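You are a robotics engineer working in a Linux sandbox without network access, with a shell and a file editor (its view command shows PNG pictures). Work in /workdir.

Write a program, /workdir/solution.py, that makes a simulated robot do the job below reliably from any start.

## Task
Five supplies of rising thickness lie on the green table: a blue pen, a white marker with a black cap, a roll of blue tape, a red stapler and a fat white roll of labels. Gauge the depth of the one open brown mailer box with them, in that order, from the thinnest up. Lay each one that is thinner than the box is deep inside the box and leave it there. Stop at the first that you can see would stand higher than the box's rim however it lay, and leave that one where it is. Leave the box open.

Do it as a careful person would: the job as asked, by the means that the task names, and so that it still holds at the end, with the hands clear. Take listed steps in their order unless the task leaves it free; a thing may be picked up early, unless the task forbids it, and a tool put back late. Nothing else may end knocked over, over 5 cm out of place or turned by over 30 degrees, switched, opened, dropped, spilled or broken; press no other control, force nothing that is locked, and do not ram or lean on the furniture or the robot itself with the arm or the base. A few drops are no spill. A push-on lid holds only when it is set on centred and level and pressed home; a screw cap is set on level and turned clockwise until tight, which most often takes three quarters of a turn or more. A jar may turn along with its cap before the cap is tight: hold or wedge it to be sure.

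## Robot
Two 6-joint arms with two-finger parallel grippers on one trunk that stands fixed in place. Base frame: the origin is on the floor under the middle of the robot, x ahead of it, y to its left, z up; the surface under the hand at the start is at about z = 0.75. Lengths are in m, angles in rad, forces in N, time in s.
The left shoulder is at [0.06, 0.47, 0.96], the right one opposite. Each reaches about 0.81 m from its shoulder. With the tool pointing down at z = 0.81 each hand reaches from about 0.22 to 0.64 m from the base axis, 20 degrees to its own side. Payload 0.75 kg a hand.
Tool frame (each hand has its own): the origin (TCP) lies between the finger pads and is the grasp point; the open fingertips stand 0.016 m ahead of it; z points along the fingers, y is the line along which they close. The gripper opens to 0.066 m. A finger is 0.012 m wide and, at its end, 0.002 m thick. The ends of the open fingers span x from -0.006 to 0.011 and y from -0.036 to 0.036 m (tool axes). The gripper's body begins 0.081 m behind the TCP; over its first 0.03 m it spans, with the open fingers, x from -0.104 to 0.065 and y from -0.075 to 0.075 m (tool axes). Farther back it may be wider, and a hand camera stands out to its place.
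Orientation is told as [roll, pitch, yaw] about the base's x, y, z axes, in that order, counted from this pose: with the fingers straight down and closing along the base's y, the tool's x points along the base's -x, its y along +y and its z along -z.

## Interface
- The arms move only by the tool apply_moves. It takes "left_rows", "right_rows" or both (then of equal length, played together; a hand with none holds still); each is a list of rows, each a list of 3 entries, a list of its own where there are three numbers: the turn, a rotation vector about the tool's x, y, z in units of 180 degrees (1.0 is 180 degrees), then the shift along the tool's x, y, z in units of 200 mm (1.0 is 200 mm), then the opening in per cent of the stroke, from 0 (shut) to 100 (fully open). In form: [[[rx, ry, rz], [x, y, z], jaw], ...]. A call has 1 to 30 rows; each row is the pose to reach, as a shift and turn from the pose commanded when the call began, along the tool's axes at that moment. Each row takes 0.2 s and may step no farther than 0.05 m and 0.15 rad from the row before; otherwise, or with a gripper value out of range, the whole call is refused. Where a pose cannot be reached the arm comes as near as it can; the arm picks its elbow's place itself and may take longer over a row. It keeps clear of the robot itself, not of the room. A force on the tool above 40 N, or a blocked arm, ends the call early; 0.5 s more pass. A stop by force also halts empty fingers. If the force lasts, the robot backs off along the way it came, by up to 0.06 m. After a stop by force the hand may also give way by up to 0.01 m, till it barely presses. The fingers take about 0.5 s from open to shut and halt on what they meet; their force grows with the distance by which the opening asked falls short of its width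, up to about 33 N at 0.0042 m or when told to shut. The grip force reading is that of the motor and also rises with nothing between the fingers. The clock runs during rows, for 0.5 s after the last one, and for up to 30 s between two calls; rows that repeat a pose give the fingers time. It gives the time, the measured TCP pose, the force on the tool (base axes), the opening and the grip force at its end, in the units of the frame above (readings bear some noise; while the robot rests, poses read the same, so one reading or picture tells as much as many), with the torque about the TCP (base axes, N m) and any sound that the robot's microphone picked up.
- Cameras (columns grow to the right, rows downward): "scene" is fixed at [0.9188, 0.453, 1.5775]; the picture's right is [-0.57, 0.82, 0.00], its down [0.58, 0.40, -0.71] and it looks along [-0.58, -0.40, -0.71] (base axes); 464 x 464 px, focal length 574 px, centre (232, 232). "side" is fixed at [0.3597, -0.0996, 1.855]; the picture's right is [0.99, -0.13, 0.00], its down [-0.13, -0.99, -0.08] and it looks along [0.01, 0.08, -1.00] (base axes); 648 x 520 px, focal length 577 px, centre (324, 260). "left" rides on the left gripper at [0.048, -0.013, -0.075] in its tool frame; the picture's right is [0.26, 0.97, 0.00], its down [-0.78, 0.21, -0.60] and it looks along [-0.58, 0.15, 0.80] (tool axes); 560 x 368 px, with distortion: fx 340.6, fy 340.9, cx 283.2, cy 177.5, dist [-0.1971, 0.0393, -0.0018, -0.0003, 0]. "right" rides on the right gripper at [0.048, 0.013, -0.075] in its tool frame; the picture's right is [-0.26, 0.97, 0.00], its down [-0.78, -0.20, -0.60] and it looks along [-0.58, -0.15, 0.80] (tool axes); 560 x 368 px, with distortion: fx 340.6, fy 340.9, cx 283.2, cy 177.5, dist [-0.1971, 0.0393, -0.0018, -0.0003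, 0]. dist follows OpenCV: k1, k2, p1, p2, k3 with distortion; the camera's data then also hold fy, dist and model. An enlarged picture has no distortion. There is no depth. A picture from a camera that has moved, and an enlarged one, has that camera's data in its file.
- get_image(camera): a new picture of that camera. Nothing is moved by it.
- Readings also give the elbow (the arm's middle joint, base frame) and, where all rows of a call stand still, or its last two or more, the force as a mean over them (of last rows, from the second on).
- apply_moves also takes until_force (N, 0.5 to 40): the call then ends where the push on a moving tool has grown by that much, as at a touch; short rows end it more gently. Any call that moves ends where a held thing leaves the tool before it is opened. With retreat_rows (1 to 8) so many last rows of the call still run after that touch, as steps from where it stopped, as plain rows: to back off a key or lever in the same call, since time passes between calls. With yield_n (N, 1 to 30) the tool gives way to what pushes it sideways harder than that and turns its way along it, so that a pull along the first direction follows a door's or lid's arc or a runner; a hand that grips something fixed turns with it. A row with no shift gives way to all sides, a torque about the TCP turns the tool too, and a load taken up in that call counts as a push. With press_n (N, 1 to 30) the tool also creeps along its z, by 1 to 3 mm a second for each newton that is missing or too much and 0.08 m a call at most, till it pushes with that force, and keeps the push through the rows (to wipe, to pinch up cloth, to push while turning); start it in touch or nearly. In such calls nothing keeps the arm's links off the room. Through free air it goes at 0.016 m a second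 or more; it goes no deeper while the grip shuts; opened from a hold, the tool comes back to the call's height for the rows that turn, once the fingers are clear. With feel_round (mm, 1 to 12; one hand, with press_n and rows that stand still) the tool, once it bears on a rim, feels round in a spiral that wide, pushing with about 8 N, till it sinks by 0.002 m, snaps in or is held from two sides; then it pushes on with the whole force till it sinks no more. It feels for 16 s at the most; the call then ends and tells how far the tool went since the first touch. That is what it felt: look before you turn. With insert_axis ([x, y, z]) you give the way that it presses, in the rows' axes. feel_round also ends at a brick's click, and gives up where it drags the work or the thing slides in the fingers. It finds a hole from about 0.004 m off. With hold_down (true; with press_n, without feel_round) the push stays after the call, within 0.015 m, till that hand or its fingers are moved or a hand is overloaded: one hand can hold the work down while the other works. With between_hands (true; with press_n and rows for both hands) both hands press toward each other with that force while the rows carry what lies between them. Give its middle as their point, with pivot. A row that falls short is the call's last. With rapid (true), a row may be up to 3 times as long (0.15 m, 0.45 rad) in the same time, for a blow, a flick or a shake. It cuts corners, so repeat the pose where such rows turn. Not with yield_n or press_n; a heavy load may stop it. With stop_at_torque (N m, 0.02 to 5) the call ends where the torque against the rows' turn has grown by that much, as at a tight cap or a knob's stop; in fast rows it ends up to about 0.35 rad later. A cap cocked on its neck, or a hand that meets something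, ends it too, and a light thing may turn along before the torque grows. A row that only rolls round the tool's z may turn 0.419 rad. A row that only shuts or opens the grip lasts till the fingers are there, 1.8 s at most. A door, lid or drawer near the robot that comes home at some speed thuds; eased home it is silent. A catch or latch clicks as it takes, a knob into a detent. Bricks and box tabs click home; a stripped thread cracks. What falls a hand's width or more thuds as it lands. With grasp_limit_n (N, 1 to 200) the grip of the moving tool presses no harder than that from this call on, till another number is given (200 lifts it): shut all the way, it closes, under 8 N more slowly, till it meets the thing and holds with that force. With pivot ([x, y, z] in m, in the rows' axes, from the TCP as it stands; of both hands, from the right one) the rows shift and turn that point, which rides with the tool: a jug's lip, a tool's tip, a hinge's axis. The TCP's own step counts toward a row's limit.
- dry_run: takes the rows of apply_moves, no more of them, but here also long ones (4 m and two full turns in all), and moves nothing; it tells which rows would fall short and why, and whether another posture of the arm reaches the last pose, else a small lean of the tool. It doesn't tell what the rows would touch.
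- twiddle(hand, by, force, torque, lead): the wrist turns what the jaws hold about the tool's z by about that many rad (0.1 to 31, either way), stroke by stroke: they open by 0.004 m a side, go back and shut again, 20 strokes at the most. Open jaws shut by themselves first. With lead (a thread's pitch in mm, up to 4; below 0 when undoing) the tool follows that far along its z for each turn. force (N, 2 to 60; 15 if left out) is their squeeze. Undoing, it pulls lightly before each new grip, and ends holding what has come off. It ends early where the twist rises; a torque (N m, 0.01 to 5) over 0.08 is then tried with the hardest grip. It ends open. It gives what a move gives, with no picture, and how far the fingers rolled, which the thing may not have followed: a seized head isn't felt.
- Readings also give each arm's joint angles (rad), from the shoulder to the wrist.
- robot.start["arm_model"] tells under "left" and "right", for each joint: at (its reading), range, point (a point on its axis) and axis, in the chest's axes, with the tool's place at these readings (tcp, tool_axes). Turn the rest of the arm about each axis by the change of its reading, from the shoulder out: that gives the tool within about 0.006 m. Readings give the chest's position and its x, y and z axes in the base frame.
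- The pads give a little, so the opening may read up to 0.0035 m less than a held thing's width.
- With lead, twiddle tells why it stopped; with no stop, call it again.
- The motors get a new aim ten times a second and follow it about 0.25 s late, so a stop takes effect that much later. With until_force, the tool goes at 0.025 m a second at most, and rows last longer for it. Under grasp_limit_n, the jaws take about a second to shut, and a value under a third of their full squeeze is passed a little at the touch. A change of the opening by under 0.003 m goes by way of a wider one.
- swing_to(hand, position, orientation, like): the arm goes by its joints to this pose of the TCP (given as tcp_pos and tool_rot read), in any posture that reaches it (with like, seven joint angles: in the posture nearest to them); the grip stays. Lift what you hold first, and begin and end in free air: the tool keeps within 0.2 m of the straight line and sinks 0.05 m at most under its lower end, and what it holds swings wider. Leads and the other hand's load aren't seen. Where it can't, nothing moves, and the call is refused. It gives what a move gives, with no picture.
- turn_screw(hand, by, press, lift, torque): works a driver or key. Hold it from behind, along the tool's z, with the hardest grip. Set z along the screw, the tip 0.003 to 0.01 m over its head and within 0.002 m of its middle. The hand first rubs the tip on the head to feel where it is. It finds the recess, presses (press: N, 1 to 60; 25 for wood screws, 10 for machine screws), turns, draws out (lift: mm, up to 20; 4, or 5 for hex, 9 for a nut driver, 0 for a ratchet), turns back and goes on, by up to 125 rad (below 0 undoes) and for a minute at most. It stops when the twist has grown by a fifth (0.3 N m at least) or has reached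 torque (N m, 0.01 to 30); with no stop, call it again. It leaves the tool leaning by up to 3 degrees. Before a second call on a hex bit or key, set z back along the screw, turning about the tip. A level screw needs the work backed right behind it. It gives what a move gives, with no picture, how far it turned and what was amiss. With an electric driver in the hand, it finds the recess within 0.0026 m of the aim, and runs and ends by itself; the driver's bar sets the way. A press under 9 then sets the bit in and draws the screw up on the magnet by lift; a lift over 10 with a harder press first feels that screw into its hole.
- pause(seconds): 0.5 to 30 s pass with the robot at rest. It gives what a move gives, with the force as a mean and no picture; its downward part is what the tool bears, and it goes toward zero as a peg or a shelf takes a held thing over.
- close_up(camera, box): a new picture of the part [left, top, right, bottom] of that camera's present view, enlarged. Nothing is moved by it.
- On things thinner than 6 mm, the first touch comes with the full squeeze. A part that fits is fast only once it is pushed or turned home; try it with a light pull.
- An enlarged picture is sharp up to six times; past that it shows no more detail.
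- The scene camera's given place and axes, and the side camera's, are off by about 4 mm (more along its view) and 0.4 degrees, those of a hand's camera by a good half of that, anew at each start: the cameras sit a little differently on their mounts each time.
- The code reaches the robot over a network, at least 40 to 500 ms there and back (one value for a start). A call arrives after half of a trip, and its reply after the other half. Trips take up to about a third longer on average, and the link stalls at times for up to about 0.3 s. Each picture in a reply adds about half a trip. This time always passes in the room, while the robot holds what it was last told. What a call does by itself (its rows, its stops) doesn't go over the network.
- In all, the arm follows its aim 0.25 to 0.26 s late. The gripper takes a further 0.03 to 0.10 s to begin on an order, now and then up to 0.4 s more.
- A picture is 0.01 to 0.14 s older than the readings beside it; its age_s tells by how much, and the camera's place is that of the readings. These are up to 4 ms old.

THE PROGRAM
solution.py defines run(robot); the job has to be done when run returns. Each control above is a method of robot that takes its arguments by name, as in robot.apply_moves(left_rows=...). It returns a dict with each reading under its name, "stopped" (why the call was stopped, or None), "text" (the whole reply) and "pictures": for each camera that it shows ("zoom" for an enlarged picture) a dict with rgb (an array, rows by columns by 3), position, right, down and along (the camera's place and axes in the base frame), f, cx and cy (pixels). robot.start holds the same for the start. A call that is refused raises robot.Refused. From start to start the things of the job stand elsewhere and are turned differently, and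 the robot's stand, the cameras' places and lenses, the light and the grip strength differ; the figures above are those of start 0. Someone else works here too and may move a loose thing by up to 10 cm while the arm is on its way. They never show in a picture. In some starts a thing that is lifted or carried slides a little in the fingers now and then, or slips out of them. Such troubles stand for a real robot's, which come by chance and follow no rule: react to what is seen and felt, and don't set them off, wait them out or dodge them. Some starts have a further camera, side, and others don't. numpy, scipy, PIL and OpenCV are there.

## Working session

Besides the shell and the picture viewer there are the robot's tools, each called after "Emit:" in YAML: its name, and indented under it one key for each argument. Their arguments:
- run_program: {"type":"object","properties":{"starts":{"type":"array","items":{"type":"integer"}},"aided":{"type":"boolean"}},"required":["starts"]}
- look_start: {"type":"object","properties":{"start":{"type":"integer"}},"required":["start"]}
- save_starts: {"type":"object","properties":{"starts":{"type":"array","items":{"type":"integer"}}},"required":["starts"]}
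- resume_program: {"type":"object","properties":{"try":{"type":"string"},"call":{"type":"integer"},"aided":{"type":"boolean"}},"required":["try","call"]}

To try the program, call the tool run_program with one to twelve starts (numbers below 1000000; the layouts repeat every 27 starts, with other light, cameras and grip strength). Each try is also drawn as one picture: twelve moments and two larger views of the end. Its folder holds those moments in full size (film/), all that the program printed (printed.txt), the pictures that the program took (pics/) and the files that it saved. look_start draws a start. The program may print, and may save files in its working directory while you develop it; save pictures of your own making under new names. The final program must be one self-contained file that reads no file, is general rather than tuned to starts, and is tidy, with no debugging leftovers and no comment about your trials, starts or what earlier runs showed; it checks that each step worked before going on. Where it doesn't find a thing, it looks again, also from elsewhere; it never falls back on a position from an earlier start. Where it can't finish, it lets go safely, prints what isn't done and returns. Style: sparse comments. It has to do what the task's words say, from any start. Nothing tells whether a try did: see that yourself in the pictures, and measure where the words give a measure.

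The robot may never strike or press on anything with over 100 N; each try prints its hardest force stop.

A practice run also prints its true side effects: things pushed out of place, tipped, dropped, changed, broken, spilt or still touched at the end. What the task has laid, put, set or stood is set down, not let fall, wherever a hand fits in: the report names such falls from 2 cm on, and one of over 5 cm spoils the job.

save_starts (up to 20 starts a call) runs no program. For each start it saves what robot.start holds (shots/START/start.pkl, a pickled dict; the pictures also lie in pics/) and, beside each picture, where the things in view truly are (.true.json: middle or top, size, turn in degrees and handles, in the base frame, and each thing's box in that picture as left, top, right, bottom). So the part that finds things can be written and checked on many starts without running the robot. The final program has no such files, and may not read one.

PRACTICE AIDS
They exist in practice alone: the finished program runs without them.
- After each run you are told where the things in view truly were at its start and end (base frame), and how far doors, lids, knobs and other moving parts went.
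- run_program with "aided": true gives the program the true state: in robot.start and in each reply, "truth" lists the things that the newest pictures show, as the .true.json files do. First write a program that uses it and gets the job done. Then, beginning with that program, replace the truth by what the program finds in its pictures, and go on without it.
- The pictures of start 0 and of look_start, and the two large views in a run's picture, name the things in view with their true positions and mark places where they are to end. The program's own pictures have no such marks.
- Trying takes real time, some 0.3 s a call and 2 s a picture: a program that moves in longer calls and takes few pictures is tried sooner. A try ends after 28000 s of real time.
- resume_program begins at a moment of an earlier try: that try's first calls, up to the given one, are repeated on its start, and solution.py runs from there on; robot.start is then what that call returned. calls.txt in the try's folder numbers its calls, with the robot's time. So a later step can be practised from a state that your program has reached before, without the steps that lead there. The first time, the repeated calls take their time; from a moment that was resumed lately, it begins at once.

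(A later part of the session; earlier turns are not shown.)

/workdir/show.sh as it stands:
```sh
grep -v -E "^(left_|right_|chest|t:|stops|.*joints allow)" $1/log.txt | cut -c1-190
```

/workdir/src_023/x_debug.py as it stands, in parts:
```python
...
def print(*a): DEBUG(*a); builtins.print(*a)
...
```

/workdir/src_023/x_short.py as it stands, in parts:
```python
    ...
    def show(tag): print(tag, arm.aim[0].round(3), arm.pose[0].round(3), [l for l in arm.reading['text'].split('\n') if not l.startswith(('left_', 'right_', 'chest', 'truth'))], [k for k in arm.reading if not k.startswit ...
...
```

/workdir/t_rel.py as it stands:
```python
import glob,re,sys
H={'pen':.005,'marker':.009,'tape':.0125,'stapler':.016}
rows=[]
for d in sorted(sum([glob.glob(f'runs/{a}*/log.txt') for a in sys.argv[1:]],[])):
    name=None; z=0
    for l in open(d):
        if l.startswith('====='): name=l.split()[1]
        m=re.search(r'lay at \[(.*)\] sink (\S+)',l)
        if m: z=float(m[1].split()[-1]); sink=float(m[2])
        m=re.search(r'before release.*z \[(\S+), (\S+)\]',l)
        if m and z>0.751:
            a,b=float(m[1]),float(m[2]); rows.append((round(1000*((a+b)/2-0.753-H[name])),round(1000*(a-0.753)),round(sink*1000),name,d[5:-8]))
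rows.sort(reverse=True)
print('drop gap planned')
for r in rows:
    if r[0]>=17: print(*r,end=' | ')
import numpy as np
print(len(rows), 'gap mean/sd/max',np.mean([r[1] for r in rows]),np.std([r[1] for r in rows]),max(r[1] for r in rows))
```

Emit:
run_program:
  starts: [27,29,31,32,33,35,37,39]
  aided: true

```text
start 27: the program ran to its end; ended at 502 s after 237 calls; force stops 1, the hardest at 40 N; side effects: none; picture: runs/025_start27/film.png
truly, at the start (base frame, m): pen middle [0.272, 0.148, 0.755], turned -168.0 degrees; mailer box top [0.64, -0.015, 0.753], turned 6.0 degrees; marker pen middle [0.267, -0.092, 0.759], turned -151.0 degrees; masking tape middle [0.37, 0.331, 0.762], turned 164.0 degrees; stapler middle [0.278, -0.338, 0.766], turned -23.0 degrees; dust flap middle [0.456, 0.141, 0.981], turned to -1.5 degrees (shut 0.0, open 60.0); mailer box lid middle [0.617, 0.191, 0.971], turned to 112.1 degrees (shut 0.0, open 112.0); stapler arm middle [0.279, -0.339, 0.791], turned to -0.0 degrees (shut 0.0, open 9.0); front flap middle [0.61, 0.258, 1.149], turned to 90.0 degrees (shut 0.0, open 90.0); mailer box middle [0.64, -0.014, 0.792], turned 6.0 degrees; label roll middle [0.243, -0.45, 0.803], turned -90.0 degrees
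truly, at the end (base frame, m): pen middle [0.541, -0.083, 0.757], turned 128.0 degrees; mailer box top [0.64, -0.015, 0.753], turned 6.0 degrees; marker pen middle [0.646, -0.084, 0.762], turned 45.0 degrees; masking tape middle [0.545, 0.039, 0.765], turned -178.0 degrees; stapler middle [0.625, -0.021, 0.769], turned -132.0 degrees; label roll middle [0.243, -0.45, 0.803], turned -90.0 degrees; dust flap middle [0.455, 0.141, 0.981], turned to -1.4 degrees (shut 0.0, open 60.0)
truly, parts that move: dust flap turns from 0 (shut) to 60 (open) degrees: -1.5 at the start, -1.5 to -1.4 on the way, -1.4 at the end; mailer box lid turns from 0 (shut) to 112 (open) degrees: 112.1 at the start, 112.1 to 112.2 on the way, 112.2 at the end; stapler arm turns from 0 (shut) to 9 (open) degrees: -0 at the start, -0 to 0.1 on the way, -0 at the end; front flap turns from 0 (shut) to 90 (open) degrees: 90 at the start, 0 to 90 on the way, 0 at the end; dust flap turns from 0 (shut) to 60 (open) degrees: -1.5 at the start, -1.5 to -1.4 on the way, -1.4 at the end; dust flap turns from 0 (shut) to 60 (open) degrees: 0 at the start, 0 to 0.1 on the way, 0.1 at the end; front flap turns from 0 (shut) to 90 (open) degrees: 90 at the start, 90 to 90 on the way, 90 at the end; front flap turns from 0 (shut) to 90 (open) degrees: 0 at the start, 0 to 0 on the way, 0 at the end
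The box is 80 mm deep: it takes the pen, marker, tape, stapler.
Trying again: the pen cannot be gripped as planned.
Done.

start 29: the program ran to its end; ended at 393 s after 185 calls; force stops 1, the hardest at 40 N; side effects: none; picture: runs/025_start29/film.png
truly, at the start (base frame, m): pen middle [0.287, 0.113, 0.755], turned 132.0 degrees; mailer box top [0.647, 0.04, 0.753], turned -177.0 degrees; marker pen middle [0.378, -0.029, 0.759], turned 71.0 degrees; masking tape middle [0.345, 0.346, 0.762], turned 124.0 degrees; stapler middle [0.362, -0.303, 0.766], turned 165.0 degrees; dust flap middle [0.489, -0.144, 0.981], turned to 0.0 degrees (shut 0.0, open 60.0); stapler arm middle [0.361, -0.303, 0.791], turned to -0.0 degrees (shut 0.0, open 9.0); mailer box lid middle [0.657, -0.167, 0.97], turned to 112.2 degrees (shut 0.0, open 112.0); label roll middle [0.273, -0.45, 0.803], turned -90.0 degrees; front flap middle [0.661, -0.235, 1.148], turned to 90.0 degrees (shut 0.0, open 90.0); mailer box middle [0.647, 0.039, 0.792], turned -177.0 degrees; bagged grey top middle [0.579, -0.441, 0.783], turned -91.0 degrees
truly, at the end (base frame, m): pen middle [0.535, 0.086, 0.759], turned -106.0 degrees; mailer box top [0.647, 0.04, 0.753], turned -177.0 degrees; marker pen middle [0.666, 0.119, 0.762], turned 137.0 degrees; masking tape middle [0.584, -0.014, 0.765], turned -4.0 degrees; stapler middle [0.644, 0.076, 0.769], turned -44.0 degrees; label roll middle [0.273, -0.45, 0.803], turned -90.0 degrees; dust flap middle [0.489, -0.145, 0.981], turned to 0.2 degrees (shut 0.0, open 60.0)
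truly, parts that move: dust flap turns from 0 (shut) to 60 (open) degrees: 0 at the start, 0 to 0.2 on the way, 0.2 at the end; stapler arm turns from 0 (shut) to 9 (open) degrees: -0 at the start, -0 to 0.2 on the way, -0 at the end; mailer box lid turns from 0 (shut) to 112 (open) degrees: 112.2 at the start, 112.2 to 112.4 on the way, 112.4 at the end; front flap turns from 0 (shut) to 90 (open) degrees: 90 at the start, 0 to 90 on the way, 0 at the end; dust flap turns from 0 (shut) to 60 (open) degrees: 0 at the start, 0 to 0.2 on the way, 0.2 at the end; dust flap turns from 0 (shut) to 60 (open) degrees: 0 at the start, 0 to 0.2 on the way, 0.2 at the end; front flap turns from 0 (shut) to 90 (open) degrees: 0 at the start, 0 to 0 on the way, 0 at the end; front flap turns from 0 (shut) to 90 (open) degrees: 90 at the start, 90 to 90 on the way, 90 at the end
The box is 82 mm deep: it takes the pen, marker, tape, stapler.
Done.

start 31: the program ran to its end; ended at 454 s after 196 calls; force stops 0; side effects: none; picture: runs/025_start31/film.png
truly, at the start (base frame, m): pen middle [0.334, 0.108, 0.755], turned -26.0 degrees; mailer box top [0.662, 0.122, 0.753], turned -176.0 degrees; marker pen middle [0.282, -0.042, 0.759], turned 149.0 degrees; masking tape middle [0.306, 0.3, 0.762], turned 111.0 degrees; stapler middle [0.297, -0.21, 0.766], turned -156.0 degrees; dust flap middle [0.507, -0.064, 0.981], turned to 0.0 degrees (shut 0.0, open 60.0); stapler arm middle [0.296, -0.211, 0.791], turned to -0.0 degrees (shut 0.0, open 9.0); label roll middle [0.356, -0.35, 0.803], turned -90.0 degrees; mailer box lid middle [0.676, -0.085, 0.97], turned to 112.2 degrees (shut 0.0, open 112.0); front flap middle [0.68, -0.153, 1.148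], turned to 90.0 degrees (shut 0.0, open 90.0)
truly, at the end (base frame, m): pen middle [0.58, 0.219, 0.758], turned -15.0 degrees; mailer box top [0.662, 0.122, 0.753], turned -176.0 degrees; marker pen middle [0.643, 0.06, 0.762], turned 19.0 degrees; masking tape middle [0.729, 0.207, 0.765], turned 34.0 degrees; stapler middle [0.592, 0.138, 0.769], turned -175.0 degrees; label roll middle [0.356, -0.35, 0.803], turned -90.0 degrees
truly, parts that move: dust flap turns from 0 (shut) to 60 (open) degrees: 0 at the start, 0 to 0.2 on the way, 0.2 at the end; stapler arm turns from 0 (shut) to 9 (open) degrees: -0 at the start, -0 to 1.4 on the way, -0 at the end; mailer box lid turns from 0 (shut) to 112 (open) degrees: 112.2 at the start, 112.2 to 112.4 on the way, 112.4 at the end; front flap turns from 0 (shut) to 90 (open) degrees: 90 at the start, 0 to 90 on the way, 0 at the end; dust flap turns from 0 (shut) to 60 (open) degrees: 0 at the start, 0 to 0.1 on the way, 0.1 at the end; dust flap turns from 0 (shut) to 60 (open) degrees: 0 at the start, 0 to 0.1 on the way, 0.1 at the end; front flap turns from 0 (shut) to 90 (open) degrees: 90 at the start, 90 to 90 on the way, 90 at the end; front flap turns from 0 (shut) to 90 (open) degrees: 0 at the start, 0 to 0 on the way, 0 at the end
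The box is 80 mm deep: it takes the pen, marker, tape, stapler.
Trying again: the stapler was gripped at the wrong place.
Done.

start 32: the program ran to its end; ended at 404 s after 162 calls; force stops 0; side effects: none; picture: runs/025_start32/film.png
truly, at the start (base frame, m): pen middle [0.309, 0.099, 0.755], turned 63.0 degrees; mailer box top [0.637, 0.051, 0.753], turned -119.0 degrees; marker pen middle [0.322, -0.153, 0.759], turned -42.0 degrees; masking tape middle [0.32, 0.279, 0.762], turned -126.0 degrees; stapler middle [0.403, -0.289, 0.766], turned 172.0 degrees; stapler arm middle [0.402, -0.289, 0.791], turned to -0.0 degrees (shut 0.0, open 9.0); label roll middle [0.302, -0.4, 0.803], turned -90.0 degrees; dust flap middle [0.711, -0.18, 0.981], turned to 0.0 degrees (shut 0.0, open 60.0); mailer box middle [0.638, 0.051, 0.792], turned -119.0 degrees
truly, at the end (base frame, m): pen middle [0.643, 0.002, 0.758], turned 118.0 degrees; mailer box top [0.637, 0.051, 0.753], turned -119.0 degrees; marker pen middle [0.683, 0.126, 0.762], turned -56.0 degrees; masking tape middle [0.658, 0.123, 0.778], turned 151.0 degrees; stapler middle [0.542, 0.011, 0.769], turned 82.0 degrees; label roll middle [0.302, -0.4, 0.803], turned -90.0 degrees
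truly, parts that move: stapler arm turns from 0 (shut) to 9 (open) degrees: -0 at the start, -0 to -0 on the way, -0 at the end; dust flap turns from 0 (shut) to 60 (open) degrees: 0 at the start, 0 to 0.4 on the way, 0.4 at the end; dust flap turns from 0 (shut) to 60 (open) degrees: 0 at the start, 0 to 0.2 on the way, 0.2 at the end; mailer box lid turns from 0 (shut) to 112 (open) degrees: 112.2 at the start, 112.2 to 112.6 on the way, 112.6 at the end; dust flap turns from 0 (shut) to 60 (open) degrees: 0 at the start, 0 to 0.1 on the way, 0.1 at the end; front flap turns from 0 (shut) to 90 (open) degrees: 0 at the start, 0 to 0 on the way, 0 at the end; front flap turns from 0 (shut) to 90 (open) degrees: 90 at the start, 90 to 90 on the way, 90 at the end; front flap turns from 0 (shut) to 90 (open) degrees: 0 at the start, 0 to 90.1 on the way, 0 at the end
The box is 80 mm deep: it takes the pen, marker, tape, stapler.
Trying again: the left arm halted (stopped in row 1 (left hand): the held thing left the tool; the commanded pose is now the measured one).
Trying again: the tape is not where it was seen.
Done.

start 33: the program ran to its end; ended at 352 s after 174 calls; force stops 0; side effects: none; picture: runs/025_start33/film.png
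truly, at the start (base frame, m): pen middle [0.302, 0.006, 0.755], turned 104.0 degrees; mailer box top [0.6, -0.036, 0.753], turned -1.0 degrees; marker pen middle [0.277, -0.154, 0.759], turned -180.0 degrees; masking tape middle [0.381, 0.314, 0.762], turned -148.0 degrees; stapler middle [0.371, -0.307, 0.766], turned -156.0 degrees; dust flap middle [0.437, 0.143, 0.981], turned to 0.0 degrees (shut 0.0, open 60.0); stapler arm middle [0.37, -0.308, 0.791], turned to -0.0 degrees (shut 0.0, open 9.0); mailer box lid middle [0.605, 0.171, 0.97], turned to 112.2 degrees (shut 0.0, open 112.0); front flap middle [0.606, 0.239, 1.148], turned to 90.0 degrees (shut 0.0, open 90.0); label roll middle [0.368, -0.45, 0.803], turned -90.0 degrees; mailer box middle [0.6, -0.035, 0.792], turned -1.0 degrees; bagged grey top middle [0.579, -0.441, 0.783], turned -91.0 degrees; bagged light blue top middle [0.579, -0.472, 0.798], turned -88.0 degrees; bagged black top middle [0.607, -0.434, 0.764], turned -92.0 degrees; dust flap middle [0.771, 0.135, 0.981], turned to 0.0 degrees (shut 0.0, open 60.0)
truly, at the end (base frame, m): pen middle [0.602, 0.038, 0.757], turned 120.0 degrees; mailer box top [0.6, -0.036, 0.753], turned -1.0 degrees; marker pen middle [0.635, -0.084, 0.763], turned 49.0 degrees; masking tape middle [0.505, 0.038, 0.765], turned -4.0 degrees; stapler middle [0.526, -0.072, 0.769], turned -148.0 degrees; dust flap middle [0.437, 0.143, 0.981], turned to 0.1 degrees (shut 0.0, open 60.0); label roll middle [0.368, -0.45, 0.803], turned -90.0 degrees
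truly, parts that move: dust flap turns from 0 (shut) to 60 (open) degrees: 0 at the start, 0 to 0.1 on the way, 0.1 at the end; stapler arm turns from 0 (shut) to 9 (open) degrees: -0 at the start, -0 to 0.7 on the way, -0 at the end; mailer box lid turns from 0 (shut) to 112 (open) degrees: 112.2 at the start, 112.2 to 112.3 on the way, 112.3 at the end; front flap turns from 0 (shut) to 90 (open) degrees: 90 at the start, 0 to 90 on the way, 90 at the end; dust flap turns from 0 (shut) to 60 (open) degrees: 0 at the start, 0 to 0 on the way, 0 at the end; dust flap turns from 0 (shut) to 60 (open) degrees: 0 at the start, 0 to 0.1 on the way, 0.1 at the end; front flap turns from 0 (shut) to 90 (open) degrees: 0 at the start, 0 to 0 on the way, 0 at the end; front flap turns from 0 (shut) to 90 (open) degrees: 90 at the start, 90 to 90 on the way, 90 at the end
The box is 80 mm deep: it takes the pen, marker, tape, stapler.
Done.

start 35: the program ran to its end; ended at 507 s after 235 calls; force stops 1, the hardest at 40 N; side effects: none; picture: runs/025_start35/film.png
truly, at the start (base frame, m): pen middle [0.278, 0.147, 0.755], turned -21.0 degrees; mailer box top [0.599, -0.016, 0.753], turned 0.0 degrees; marker pen middle [0.337, -0.067, 0.759], turned -84.0 degrees; masking tape middle [0.331, 0.318, 0.762], turned 39.0 degrees; stapler middle [0.296, -0.245, 0.766], turned -148.0 degrees; dust flap middle [0.432, 0.159, 0.981], turned to 0.0 degrees (shut 0.0, open 60.0); stapler arm middle [0.295, -0.246, 0.791], turned to -0.0 degrees (shut 0.0, open 9.0); mailer box lid middle [0.599, 0.191, 0.97], turned to 112.2 degrees (shut 0.0, open 112.0); front flap middle [0.599, 0.259, 1.148], turned to 90.0 degrees (shut 0.0, open 90.0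); label roll middle [0.269, -0.45, 0.803], turned -90.0 degrees; mailer box middle [0.599, -0.015, 0.792], turned 0.0 degrees; dust flap middle [0.766, 0.159, 0.981], turned to 0.0 degrees (shut 0.0, open 60.0)
truly, at the end (base frame, m): pen middle [0.536, -0.096, 0.758], turned 179.0 degrees; mailer box top [0.599, -0.016, 0.753], turned 0.0 degrees; marker pen middle [0.534, 0.086, 0.761], turned 8.0 degrees; masking tape middle [0.666, -0.058, 0.765], turned -24.0 degrees; stapler middle [0.551, -0.005, 0.769], turned -134.0 degrees; label roll middle [0.269, -0.45, 0.803], turned -90.0 degrees; dust flap middle [0.432, 0.16, 0.981], turned to 0.2 degrees (shut 0.0, open 60.0)
truly, parts that move: dust flap turns from 0 (shut) to 60 (open) degrees: 0 at the start, 0 to 0 on the way, 0 at the end; stapler arm turns from 0 (shut) to 9 (open) degrees: -0 at the start, -0 to -0 on the way, -0 at the end; mailer box lid turns from 0 (shut) to 112 (open) degrees: 112.2 at the start, 112.2 to 112.4 on the way, 112.4 at the end; front flap turns from 0 (shut) to 90 (open) degrees: 90 at the start, 0 to 90 on the way, 90 at the end; dust flap turns from 0 (shut) to 60 (open) degrees: 0 at the start, 0 to 0 on the way, 0 at the end; dust flap turns from 0 (shut) to 60 (open) degrees: 0 at the start, 0 to 0.2 on the way, 0.2 at the end; front flap turns from 0 (shut) to 90 (open) degrees: 0 at the start, 0 to 0 on the way, 0 at the end; front flap turns from 0 (shut) to 90 (open) degrees: 90 at the start, 90 to 90 on the way, 90 at the end
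The box is 80 mm deep: it takes the pen, marker, tape, stapler.
Trying again: the fingers did not get the pen.
Trying again: the marker met something before it was down.
Done.

start 37: the program ran to its end; ended at 368 s after 178 calls; force stops 2, the hardest at 40 N; side effects: none; picture: runs/025_start37/film.png
truly, at the start (base frame, m): pen middle [0.355, -0.025, 0.755], turned -79.0 degrees; mailer box top [0.665, -0.145, 0.753], turned -94.0 degrees; marker pen middle [0.295, -0.197, 0.759], turned 32.0 degrees; masking tape middle [0.426, 0.233, 0.762], turned 108.0 degrees; stapler middle [0.306, -0.371, 0.766], turned 115.0 degrees; stapler arm middle [0.305, -0.37, 0.791], turned to -0.0 degrees (shut 0.0, open 9.0)
truly, at the end (base frame, m): pen middle [0.691, -0.095, 0.758], turned -149.0 degrees; mailer box top [0.665, -0.145, 0.753], turned -94.0 degrees; marker pen middle [0.71, -0.193, 0.763], turned 124.0 degrees; masking tape middle [0.61, -0.059, 0.765], turned 179.0 degrees; stapler middle [0.612, -0.2, 0.769], turned -37.0 degrees
truly, parts that move: stapler arm turns from 0 (shut) to 9 (open) degrees: -0 at the start, -0 to 0.2 on the way, -0 at the end; dust flap turns from 0 (shut) to 60 (open) degrees: 0 at the start, 0 to 0.1 on the way, 0.1 at the end; mailer box lid turns from 0 (shut) to 112 (open) degrees: 112.2 at the start, 112.2 to 112.2 on the way, 112.2 at the end; front flap turns from 0 (shut) to 90 (open) degrees: 0 at the start, 0 to 0 on the way, 0 at the end; dust flap turns from 0 (shut) to 60 (open) degrees: 0 at the start, 0 to 0.1 on the way, 0.1 at the end; front flap turns from 0 (shut) to 90 (open) degrees: 90 at the start, 90 to 90 on the way, 90 at the end; mailer box lid turns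 from 0 (shut) to 112 (open) degrees: -0 at the start, -0 to -0 on the way, -0 at the end; dust flap turns from 0 (shut) to 60 (open) degrees: 0 at the start, 0 to 0 on the way, 0 at the end
The box is 79 mm deep: it takes the pen, marker, tape, stapler.
Done.

start 39: the program ran to its end; ended at 393 s after 187 calls; force stops 0; side effects: none; picture: runs/025_start39/film.png
truly, at the start (base frame, m): pen middle [0.268, 0.098, 0.755], turned -133.0 degrees; mailer box top [0.597, 0.003, 0.753], turned -124.0 degrees; marker pen middle [0.284, -0.059, 0.759], turned -158.0 degrees; masking tape middle [0.313, 0.33, 0.762], turned -163.0 degrees; stapler middle [0.28, -0.199, 0.766], turned 107.0 degrees; stapler arm middle [0.28, -0.198, 0.791], turned to -0.0 degrees (shut 0.0, open 9.0); dust flap middle [0.65, -0.233, 0.981], turned to 0.0 degrees (shut 0.0, open 60.0); mailer box middle [0.598, 0.002, 0.792], turned -124.0 degrees; mailer box lid middle [0.77, -0.112, 0.97], turned to 112.2 degrees (shut 0.0, open 112.0); label roll middle [0.233, -0.45, 0.803], turned -90.0 degrees
truly, at the end (base frame, m): pen middle [0.654, 0.052, 0.758], turned -91.0 degrees; mailer box top [0.597, 0.003, 0.753], turned -123.0 degrees; marker pen middle [0.639, -0.083, 0.763], turned -93.0 degrees; masking tape middle [0.584, 0.095, 0.765], turned 104.0 degrees; stapler middle [0.518, -0.048, 0.769], turned -22.0 degrees; label roll middle [0.233, -0.45, 0.803], turned -90.0 degrees
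truly, parts that move: stapler arm turns from 0 (shut) to 9 (open) degrees: -0 at the start, -0 to 7.2 on the way, -0 at the end; dust flap turns from 0 (shut) to 60 (open) degrees: 0 at the start, 0 to 0.4 on the way, 0.4 at the end; mailer box lid turns from 0 (shut) to 112 (open) degrees: 112.2 at the start, 112.2 to 117.9 on the way, 117.9 at the end; dust flap turns from 0 (shut) to 60 (open) degrees: 0 at the start, 0 to 0.1 on the way, 0.1 at the end; dust flap turns from 0 (shut) to 60 (open) degrees: 0 at the start, 0 to 0.2 on the way, 0.2 at the end; mailer box lid turns from 0 (shut) to 112 (open) degrees: 112.2 at the start, 112.2 to 112.3 on the way, 112.3 at the end; front flap turns from 0 (shut) to 90 (open) degrees: 0 at the start, 0 to 0 on the way, 0 at the end; mailer box lid turns from 0 (shut) to 112 (open) degrees: -0 at the start, -0 to -0 on the way, -0 at the end
The box is 80 mm deep: it takes the pen, marker, tape, stapler.
Trying again: the left arm halted (stopped in row 8 (left hand): the held thing left the tool; the commanded pose is now the measured one).
Trying again: the fingers did not get the pen.
Trying again: the fingers did not get the stapler.
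Done.
```

```bash
cd /workdir; python t_rel.py 025; cat > low.sh <<'E'
sh show.sh $1 | grep -v -E "spot|in hand|^ +\[|^STOP|^stopped|relaxed" | awk '/^   plan /{p=$0;next} /lower/{z=$0; sub(/\].*/,"",z); n=split(z,a," "); l=l" "$2":"a[n]"/"$NF;next} {if(p!="")print p; p=""; if(l!="")print "   lower" l; l=""; print}' | tr -d ']' | cut -c1-165
E
sh low.sh runs/025_start39 | grep -v "^box.*lid 112.[23]"
```

```text
drop gap planned
28 1 17 tape 025_start35 | 27 15 13 pen 025_start29 | 27 11 14 stapler 025_start35 | 26 11 18 stapler 025_start32 | 25 6 9 tape 025_start32 | 24 3 18 tape 025_start37 | 23 13 10 marker 025_start31 | 21 -5 17 tape 025_start31 | 20 14 14 pen 025_start35 | 20 3 0 stapler 025_start37 | 19 5 15 pen 025_start33 | 19 2 14 tape 025_start27 | 19 0 14 tape 025_start29 | 32 gap mean/sd/max 2.78125 5.866932625955406 15
The box is 80 mm deep: it takes the pen, marker, tape, stapler.
===== pen
go left room [  68.  127.   91. 1012. ends [ 83. 124. len 501 s e [-0.24  2.14
go right room [ 108.  127.   79. 1012. ends [174. 124. len 618 s e [-0.24  2.14
   plan pen [ 0.549 -0.84  -0.907  0.    -0.031 -0.507  0.     0.001 -0.062 -0.027  2.283 -0.086 -0.557 2.34
go left room [  45.   39.   71. 1012. ends [124.  80. len 672 s e [0.51 1.86
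  follow pen [ 4.4 -3.6  3.2  4.6 0.83 1.0 | err [  0. -12. 3 tilt 0 z [0.75, 0.76
   lower 14:12.2/5.6 11:11.1/5.1 8:7.8/5.8 5:6.9/9.0 2:6.9/15.5
  width 0.0083 short 6.9
  lay at [0.673 0.048 0.176 0.753 sink 0.01
go left room [21. 46. 71. 30. ends [63. 21. len 651 s e [0.95 0.85
   TEXT 19 stopped in row 8 (left hand): the held thing left the tool; the commanded pose is now the measured one
Trying again: the left arm halted (stopped in row 8 (left hand): the held thing left the tool; the commanded pose is now the measured one).
go left room [  87.  176.   84. 1012. ends [ 91. 124. len 648 s e [-0.24  2.14
   plan pen [ 0.549  1.    -0.907  0.    -0.034 -0.556  0.     0.061 -0.064 -0.025  2.407  0.101 -0.667 3.03
   relay pen [ 0.702  0.     0.782  0.    -0.001 -0.026  0.     0.2   -0.047  0.168 -3.306  0.     0.    1.15
go left room [  40.   39.   86. 1012. ends [124.  40. len 630 s e [0.6  1.58
  follow pen [ 5.2 13.1  2.8 -2.  0.91 0.93 | err [-0.  6. 3 tilt 162 z [0.749, 0.762
   lower 14:14.1/5.1 11:10.1/3.9 8:7.9/4.3 5:5.9/4.8 2:1.8/5.3 -1:1.4/7.0 -4:1.4/13.0
  width 0.0 short 1.4
Trying again: the fingers did not get the pen.
go left room [  60.   65.   86. 1012. ends [ 60. 124. len 606 s e [-0.24  2.14
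   plan pen [ 0.549  1.    -0.907  0.    -0.031 -0.544  0.    -0.063 -0.066 -0.025  2.42   0.095 -0.668 2.89
   relay pen [ 0.172  0.    -0.017  0.    -0.003 -0.135  0.     0.2    0.02   0.219  0.738  0.     0.    1.7
   plan pen [ 0.142 -0.996 -0.829  0.    -0.016 -0.186  0.     0.2   -0.086 -0.027  0.812 -0.252  0.71  3.44
go left room [  31.   39.   80. 1012. ends [124.  31. len 636 s e [0.58 1.63
  follow pen [ 3.6  5.4  4.1 -0.6 0.75 0.79 | err [-1. -0. 4 tilt 179 z [0.75, 0.76
   lower 14:13.5/4.8 11:10.5/4.6 8:9./5.4 5:7./4.3 2:3.1/6.3 -1:3.1/11.3 -4:3.1/16.4
  width 0.0085 short 3.1
  lay at [ 0.659  0.051 -1.508  0.753 sink 0.013
go left room [25. 44. 81. 29. ends [50. 25. len 489 s e [0.95 0.87
  swing 0.08 0 planned slope -0.25 | err [-2.  4. 5 tilt 146 z [0.857, 0.898
go left room [ 17.  35. 102.  49. ends [27. 17. len 258 s e [0.99 1.03
   lower 14:-3.5/6.0
  before release 0.0079 | err [ 7. -2. 5 tilt 155 z [0.75, 0.785
  follow pen [ 0.5  7.8  0.4 -4.6 0.54 0.75 | err [7. 6. 6 tilt 162 z [0.752, 0.765
===== marker
go left room [  27.   21.  102. 1012. ends [ 27. 124. len 951 s e [-0.24  2.14
   plan marker [-0.361 -1.     0.912  0.    -0.023  0.179  0.    -0.     0.05   0.023  0.475  0.165  0.732 1.64
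go right room [  46.   40.   97. 1012. ends [124.  46. len 522 s e [0.54 1.67
  follow marker [ 3.8 12.6  6.3  0.1 0.27 0.44 | err [0. 3. 5 tilt 0 z [0.75, 0.768
   lower 14:11./4.4 11:8.4/4.6 8:6./4.2 5:3.7/4.0 2:-0.1/7.6 -1:-0.1/12.0
  width 0.0156 short -0.1
  lay at [ 0.621 -0.059 -1.57   0.753 sink 0.008
go right room [ 35.  38. 101.  32. ends [35. 39. len 474 s e [0.92 0.9 
  swing -0.01 0 planned slope 0.16 | err [-2. 21. 3 tilt 39 z [0.83, 0.876
go right room [ 35.  37. 105.  48. ends [39. 35. len 216 s e [1.03 0.93
   lower 14:2.4/7.5 11:1.6/8.4 8:-0.4/10.1
  before release 0.0156 | err [-4. 24. 4 tilt 40 z [0.747, 0.789
  follow marker [20.8  1.9  2.   1.1 0.15 0.53 | err [ 4. 25. 5 tilt 54 z [0.749, 0.777
go right room [  20.   38.  106. 1012. ends [ 20. 124. len 855 s e [-0.24  2.14
box [ 0.589 -0.001 [236.7 111.4 0.0786 0.41 False | err [-6. -4. 0.7 lid 113.5
===== tape
box [ 0.589 -0.001 [236.5 111.2 0.0784 0.41 False | err [-6. -4. 0.5 lid 113.5
   plan tape [ 0.829 -1.    -0.851 -0.294  0.     0.34  -1.816  0.    -0.037 -0.071 -1.348 -0.019  0.096 1.31
go left room [  49.   40.   94. 1012. ends [124. 106. len 564 s e [0.33 2.06
  follow tape [-3.3  3.6  0.  -1.9 0.32 0.35 | err [-8. -1. 0 tilt 0 z [0.75, 0.775
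   lower 14:14.9/5.7 11:10.8/5.6 8:8./6.2 5:4.2/5.1 2:1./6.2 -1:-1.7/5.9
  width 0.0182 short -1.7
  lay at [0.58  0.1   2.779 0.753 sink 0.005
go left room [38. 38. 45. 42. ends [70. 38. len 684 s e [1.   0.58
box [ 0.594 -0.003 [236.6 111.  0.0814 0.33 False | err [-1. -6. 0.6 lid 113.5
  swing 0.1 0 planned slope -0.02 | err [-5.  5. 0 tilt 2 z [0.864, 0.895
go left room [23. 37. 45. 69. ends [40. 23. len 96 s e [1.05 0.71
   lower 14:9.3/4.0 11:5.8/4.3 8:2.6/3.4 5:0.5/4.1
  before release 0.0179 | err [-2.  5. 0 tilt 2 z [0.763, 0.793
  follow tape [-1.7 -1.1  0.  -3.1 0.44 0.45 | err [-4.  4. 0 tilt 0 z [0.753, 0.778
===== stapler
go left room [  40.   37.   68. 1012. ends [ 40. 124. len 1002 s e [-0.24  2.14
box [ 0.589 -0.001 [236.7 111.7 0.0782 0.41 False | err [-6. -4. 0.7 lid 113.5
   plan stapler [-0.548  0.06   0.693  0.292 -0.004  0.289  0.     0.126  0.077 -0.047 -0.702 -0.     0.003 1.7
   relay stapler [-0.349  0.    -0.902  0.084 -0.    -0.032  0.     0.11   0.011 -0.225  2.448  0.     0.    1.69
   plan stapler [ 0.477  0.462  0.038  0.42  -0.001 -0.455  0.     0.079  0.054 -0.07   1.626 -0.001 -0.097 1.84
   relay stapler [-0.126  0.    -0.477  0.643 -0.    -0.024  0.     0.11  -0.075  0.011 -1.566  0.     0.    1.69
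   plan stapler [-0.301 -0.099 -0.884  0.666 -0.    -0.224  0.     0.118  0.078 -0.048  2.384 -0.002  0.062 1.88
go right room [  47.   37.   94. 1012. ends [124.  59. len 528 s e [0.17 2.13
  follow stapler [10.2  7.6  4.   3.6 0.55 0.56 | err [ 2. -2. 3 tilt 0 z [0.75, 0.782
   lower 14:14./14.6 11:12.1/18.4
  width 0.0662 short 12.1
Trying again: the fingers did not get the stapler.
go right room [  48.   35.   92. 1012. ends [ 70. 124. len 546 s e [-0.24  2.14
box [ 0.589 -0.001 [236.7 111.8 0.0781 0.41 False | err [-6. -4. 0.7 lid 113.5
   plan stapler [-0.885  0.667  0.175  0.129 -0.003  0.277  0.     0.02   0.077 -0.049 -0.757  0.001 -0.019 1.7
   relay stapler [-0.519  0.     0.141 -0.292 -0.019 -0.657  0.     0.058 -0.039 -0.299  1.731  0.     0.    1.61
   plan stapler [ 0.785  0.488 -0.529  0.985  0.001  0.453  0.    -0.008  0.054 -0.07  -1.514 -0.     0.096 1.84
   relay stapler [-0.397  0.     0.511 -0.556 -0.019 -0.658  0.     0.058 -0.047  0.102  1.505  0.     0.    1.61
   plan stapler [-0.407 -0.214  0.432  0.626 -0.01  -0.659  0.     0.093  0.075 -0.078  1.84   0.157  0.051 2.51
go right room [  48.   42.   92. 1012. ends [124.  57. len 792 s e [0.12 2.39
  follow stapler [ 0.4  9.3  8.8 -5.3 0.24 0.41 | err [-9. -4. 7 tilt 0 z [0.75, 0.782
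   lower 14:12.2/6.2 11:9./5.6 8:5.9/6.1 5:2.6/5.7 2:-0.3/5.9 -1:-3.4/6.3
  width 0.0346 short -3.4
  lay at [ 0.519 -0.029 -0.304  0.753 sink 0.011
go right room [35. 39. 55. 37. ends [35. 57. len 912 s e [0.95 0.63
box [0.597 0.001 [236.2 111.8 0.0795 0.33 False | err [ 2. -2. 0.2 lid 113.5
  swing -0.3 0 planned slope 0.16 | err [ 1. 24. 5 tilt 21 z [0.828, 0.91
go right room [28. 41. 56. 42. ends [55. 28. len 72 s e [1.02 0.73
   lower 14:10.5/4.2 11:8.3/4.4 8:7.1/4.9 5:3.9/5.4 2:0.3/5.6
  before release 0.0331 | err [-2. 18. 5 tilt 11 z [0.752, 0.803
  follow stapler [ 1.5 -9.8  1.4  1.4 0.33 0.59 | err [3. 9. 6 tilt 0 z [0.753, 0.785
go right room [  46.   39.   71. 1012. ends [ 49. 124. len 900 s e [-0.24  2.14
box [ 0.59  -0.002 [237.  112.2 0.0787 0.41 False | err [-7. -5. -0.0 lid 117.9
Done.
```

```bash
cd /workdir && python - <<'E'
import glob,pickle
for f in sorted(glob.glob('runs/025_start39/r*.pkl'))[-16:]:
    d=pickle.load(open(f,'rb')); T=d.get('truth') or []
    print(f[-14:],round(d['t']),[(t['now'],t['centre']) for t in T if t['name']=='mailer box lid' and t['now']>50],[(t.get('top') or t.get('centre'),t.get('yaw'),t.get('tilt')) for t in T if t['name']=='mailer box' and abs((t.get('top') or t['centre'])[0]-.6)<.05])
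E
ls runs/025_start39/film
```

```text
/r132_left.pkl 268 [(113.5, [0.771, -0.114, 0.969])] [([0.595, 0.003, 0.753], -124.0, None), ([0.596, 0.002, 0.792], -124.0, 0)]
/r135_left.pkl 271 [(113.5, [0.771, -0.114, 0.969])] [([0.595, 0.003, 0.753], -124.0, None), ([0.596, 0.002, 0.792], -124.0, 0)]
/r139_side.pkl 288 [] [([0.595, 0.003, 0.753], -124.0, None)]
r140_scene.pkl 288 [] [([0.595, 0.003, 0.753], -124.0, None)]
r142_right.pkl 301 [] [([0.595, 0.003, 0.753], -124.0, None), ([0.596, 0.002, 0.792], -124.0, 0)]
/r149_side.pkl 309 [] [([0.595, 0.003, 0.753], -124.0, None)]
r150_scene.pkl 309 [] [([0.595, 0.003, 0.753], -124.0, None)]
r153_right.pkl 326 [] [([0.595, 0.003, 0.753], -124.0, None)]
r163_right.pkl 336 [] [([0.595, 0.003, 0.753], -124.0, None), ([0.596, 0.002, 0.792], -124.0, 0)]
/r170_side.pkl 369 [(113.5, [0.771, -0.114, 0.969])] [([0.595, 0.003, 0.753], -124.0, None), ([0.596, 0.002, 0.792], -124.0, 0)]
r171_scene.pkl 369 [(113.5, [0.771, -0.114, 0.969])] [([0.595, 0.003, 0.753], -124.0, None), ([0.596, 0.002, 0.792], -124.0, 0)]
r172_right.pkl 369 [(113.5, [0.771, -0.114, 0.969])] [([0.595, 0.003, 0.753], -124.0, None), ([0.596, 0.002, 0.792], -124.0, 0)]
r180_right.pkl 377 [(117.8, [0.782, -0.119, 0.964])] [([0.598, 0.003, 0.753], -123.0, None), ([0.598, 0.002, 0.792], -123.0, 0)]
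r183_right.pkl 380 [(117.9, [0.782, -0.119, 0.964])] [([0.597, 0.003, 0.753], -123.0, None), ([0.598, 0.002, 0.792], -123.0, 0)]
/r186_side.pkl 393 [] [([0.597, 0.003, 0.753], -123.0, None)]
r187_scene.pkl 393 [] [([0.597, 0.003, 0.753], -123.0, None)]
00_0s.png
01_34s.png
02_55s.png
03_87s.png
04_122s.png
05_155s.png
06_187s.png
07_213s.png
08_258s.png
09_303s.png
10_367s.png
11_393s.png
```

View /workdir/runs/025_start39/film.png

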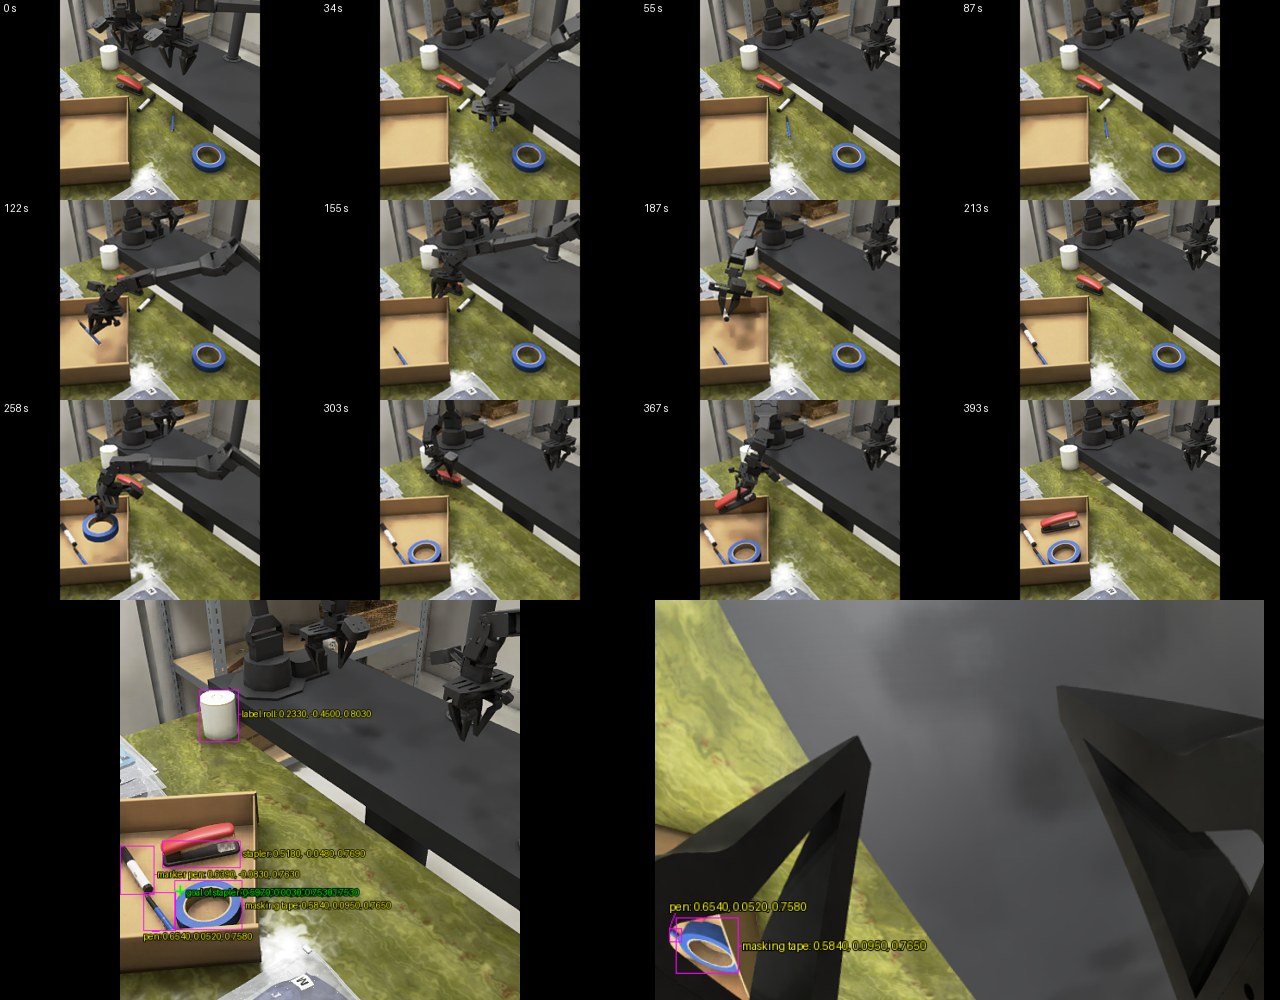

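```bash
cd /workdir && sh low.sh runs/025_start35 | grep -B8 -A9 "met something" | grep -v "^box"; echo; sh show.sh runs/025_start31 | grep -B14 "wrong place" | grep -E "plan|follow|in hand|width" | cut -c1-170; sh show.sh runs/025_start27 | grep -B8 "cannot be gripped" | grep -E "plan|follow|^go" | cut -c1-170
```

```text
   lower 14:7./2.8 11:6.1/2.8 8:4.9/5.2 5:1.9/5.1 2:0.5/5.5 -1:-3./4.9
  width 0.0156 short -3.0
  lay at [0.533 0.052 0.304 0.753 sink 0.014
go right room [43. 39. 60. 33. ends [49. 65. len 603 s e [0.78 1.06
  swing -0.02 0 planned slope 0.27 | err [-9. 60. -5 tilt 22 z [0.827, 0.884
go right room [33. 38. 90. 25. ends [65. 33. len 222 s e [0.99 0.9 
   lower 14:33.5/-2.6
Trying again: the marker met something before it was down.
   plan marker [-0.365  0.     0.4    0.    -0.027 -0.441  0.     0.076 -0.096  0.043 -0.253  0.47   0.862 2.81
  lay at [0.544 0.071 0.102 0.753 sink 0.019
go right room [34. 70. 88. 31. ends [40. 34. len 204 s e [0.95 0.82
  swing 0.0 0 planned slope 0.47 | err [  0. -14. -1 tilt 34 z [0.837, 0.892
go right room [26. 38. 88. 45. ends [34. 26. len 264 s e [1.05 0.86
   lower 14:8.9/5.0 11:7./4.0 8:4.6/5.3 5:3.7/5.3 2:0.9/6.0
  before release 0.0156 | err [  7. -16. -2 tilt 33 z [0.747, 0.797
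  follow marker [-5.7 14.5 -4.8  4.8 0.15 0.17 | err [ 5. -0. -7 tilt 36 z [0.748, 0.775

   plan stapler [ 0.456 -1.     0.818  0.642 -0.001  0.162  0.    -0.     0.069 -0.035 -0.402  0.     0.062] 0.44
  follow stapler [  5.2  -6.4 178.7   4.2] 0.5 0.56 | err [5. 1.] 178 tilt 0 z [0.75, 0.782]
  width 0.0331 short -1.7
   in hand [-26.51   0.28  -2.92   0.01  -0.05] [0.1  0.29 0.32 0.23 0.35 0.26 0.29 0.28 0.15 0.24 0.15 0.13 0.02 0.02 0.  ]
   plan marker [-0.968 -1.    -0.29   0.    -0.005 -0.631  0.     0.001 -0.042 -0.069  0.669  0.023 -0.576] 2.18
   plan pen [-0.874 -1.    -0.029  0.    -0.021 -0.252  0.    -0.012 -0.099 -0.08   2.13   0.222 -0.128] 2.79
go right room [  46.   39.  108. 1012.] ends [124.  47.] len 705 s e [0.83 1.17]
  follow pen [ 27.4 -29.4  -1.3  -1.3] 0.71 0.73 | err [-12.  11.] -1 tilt 60 z [0.745, 0.763]
go right room [  47.   33.  107. 1012.] ends [47. 47.] len 66 s e [0.79 1.25]
  follow pen [ 21.4 -14.1  -0.2  -5.6] 0.82 0.82 | err [3. 2.] -1 tilt 36 z [0.747, 0.762]
Trying again: the pen cannot be gripped as planned.
```

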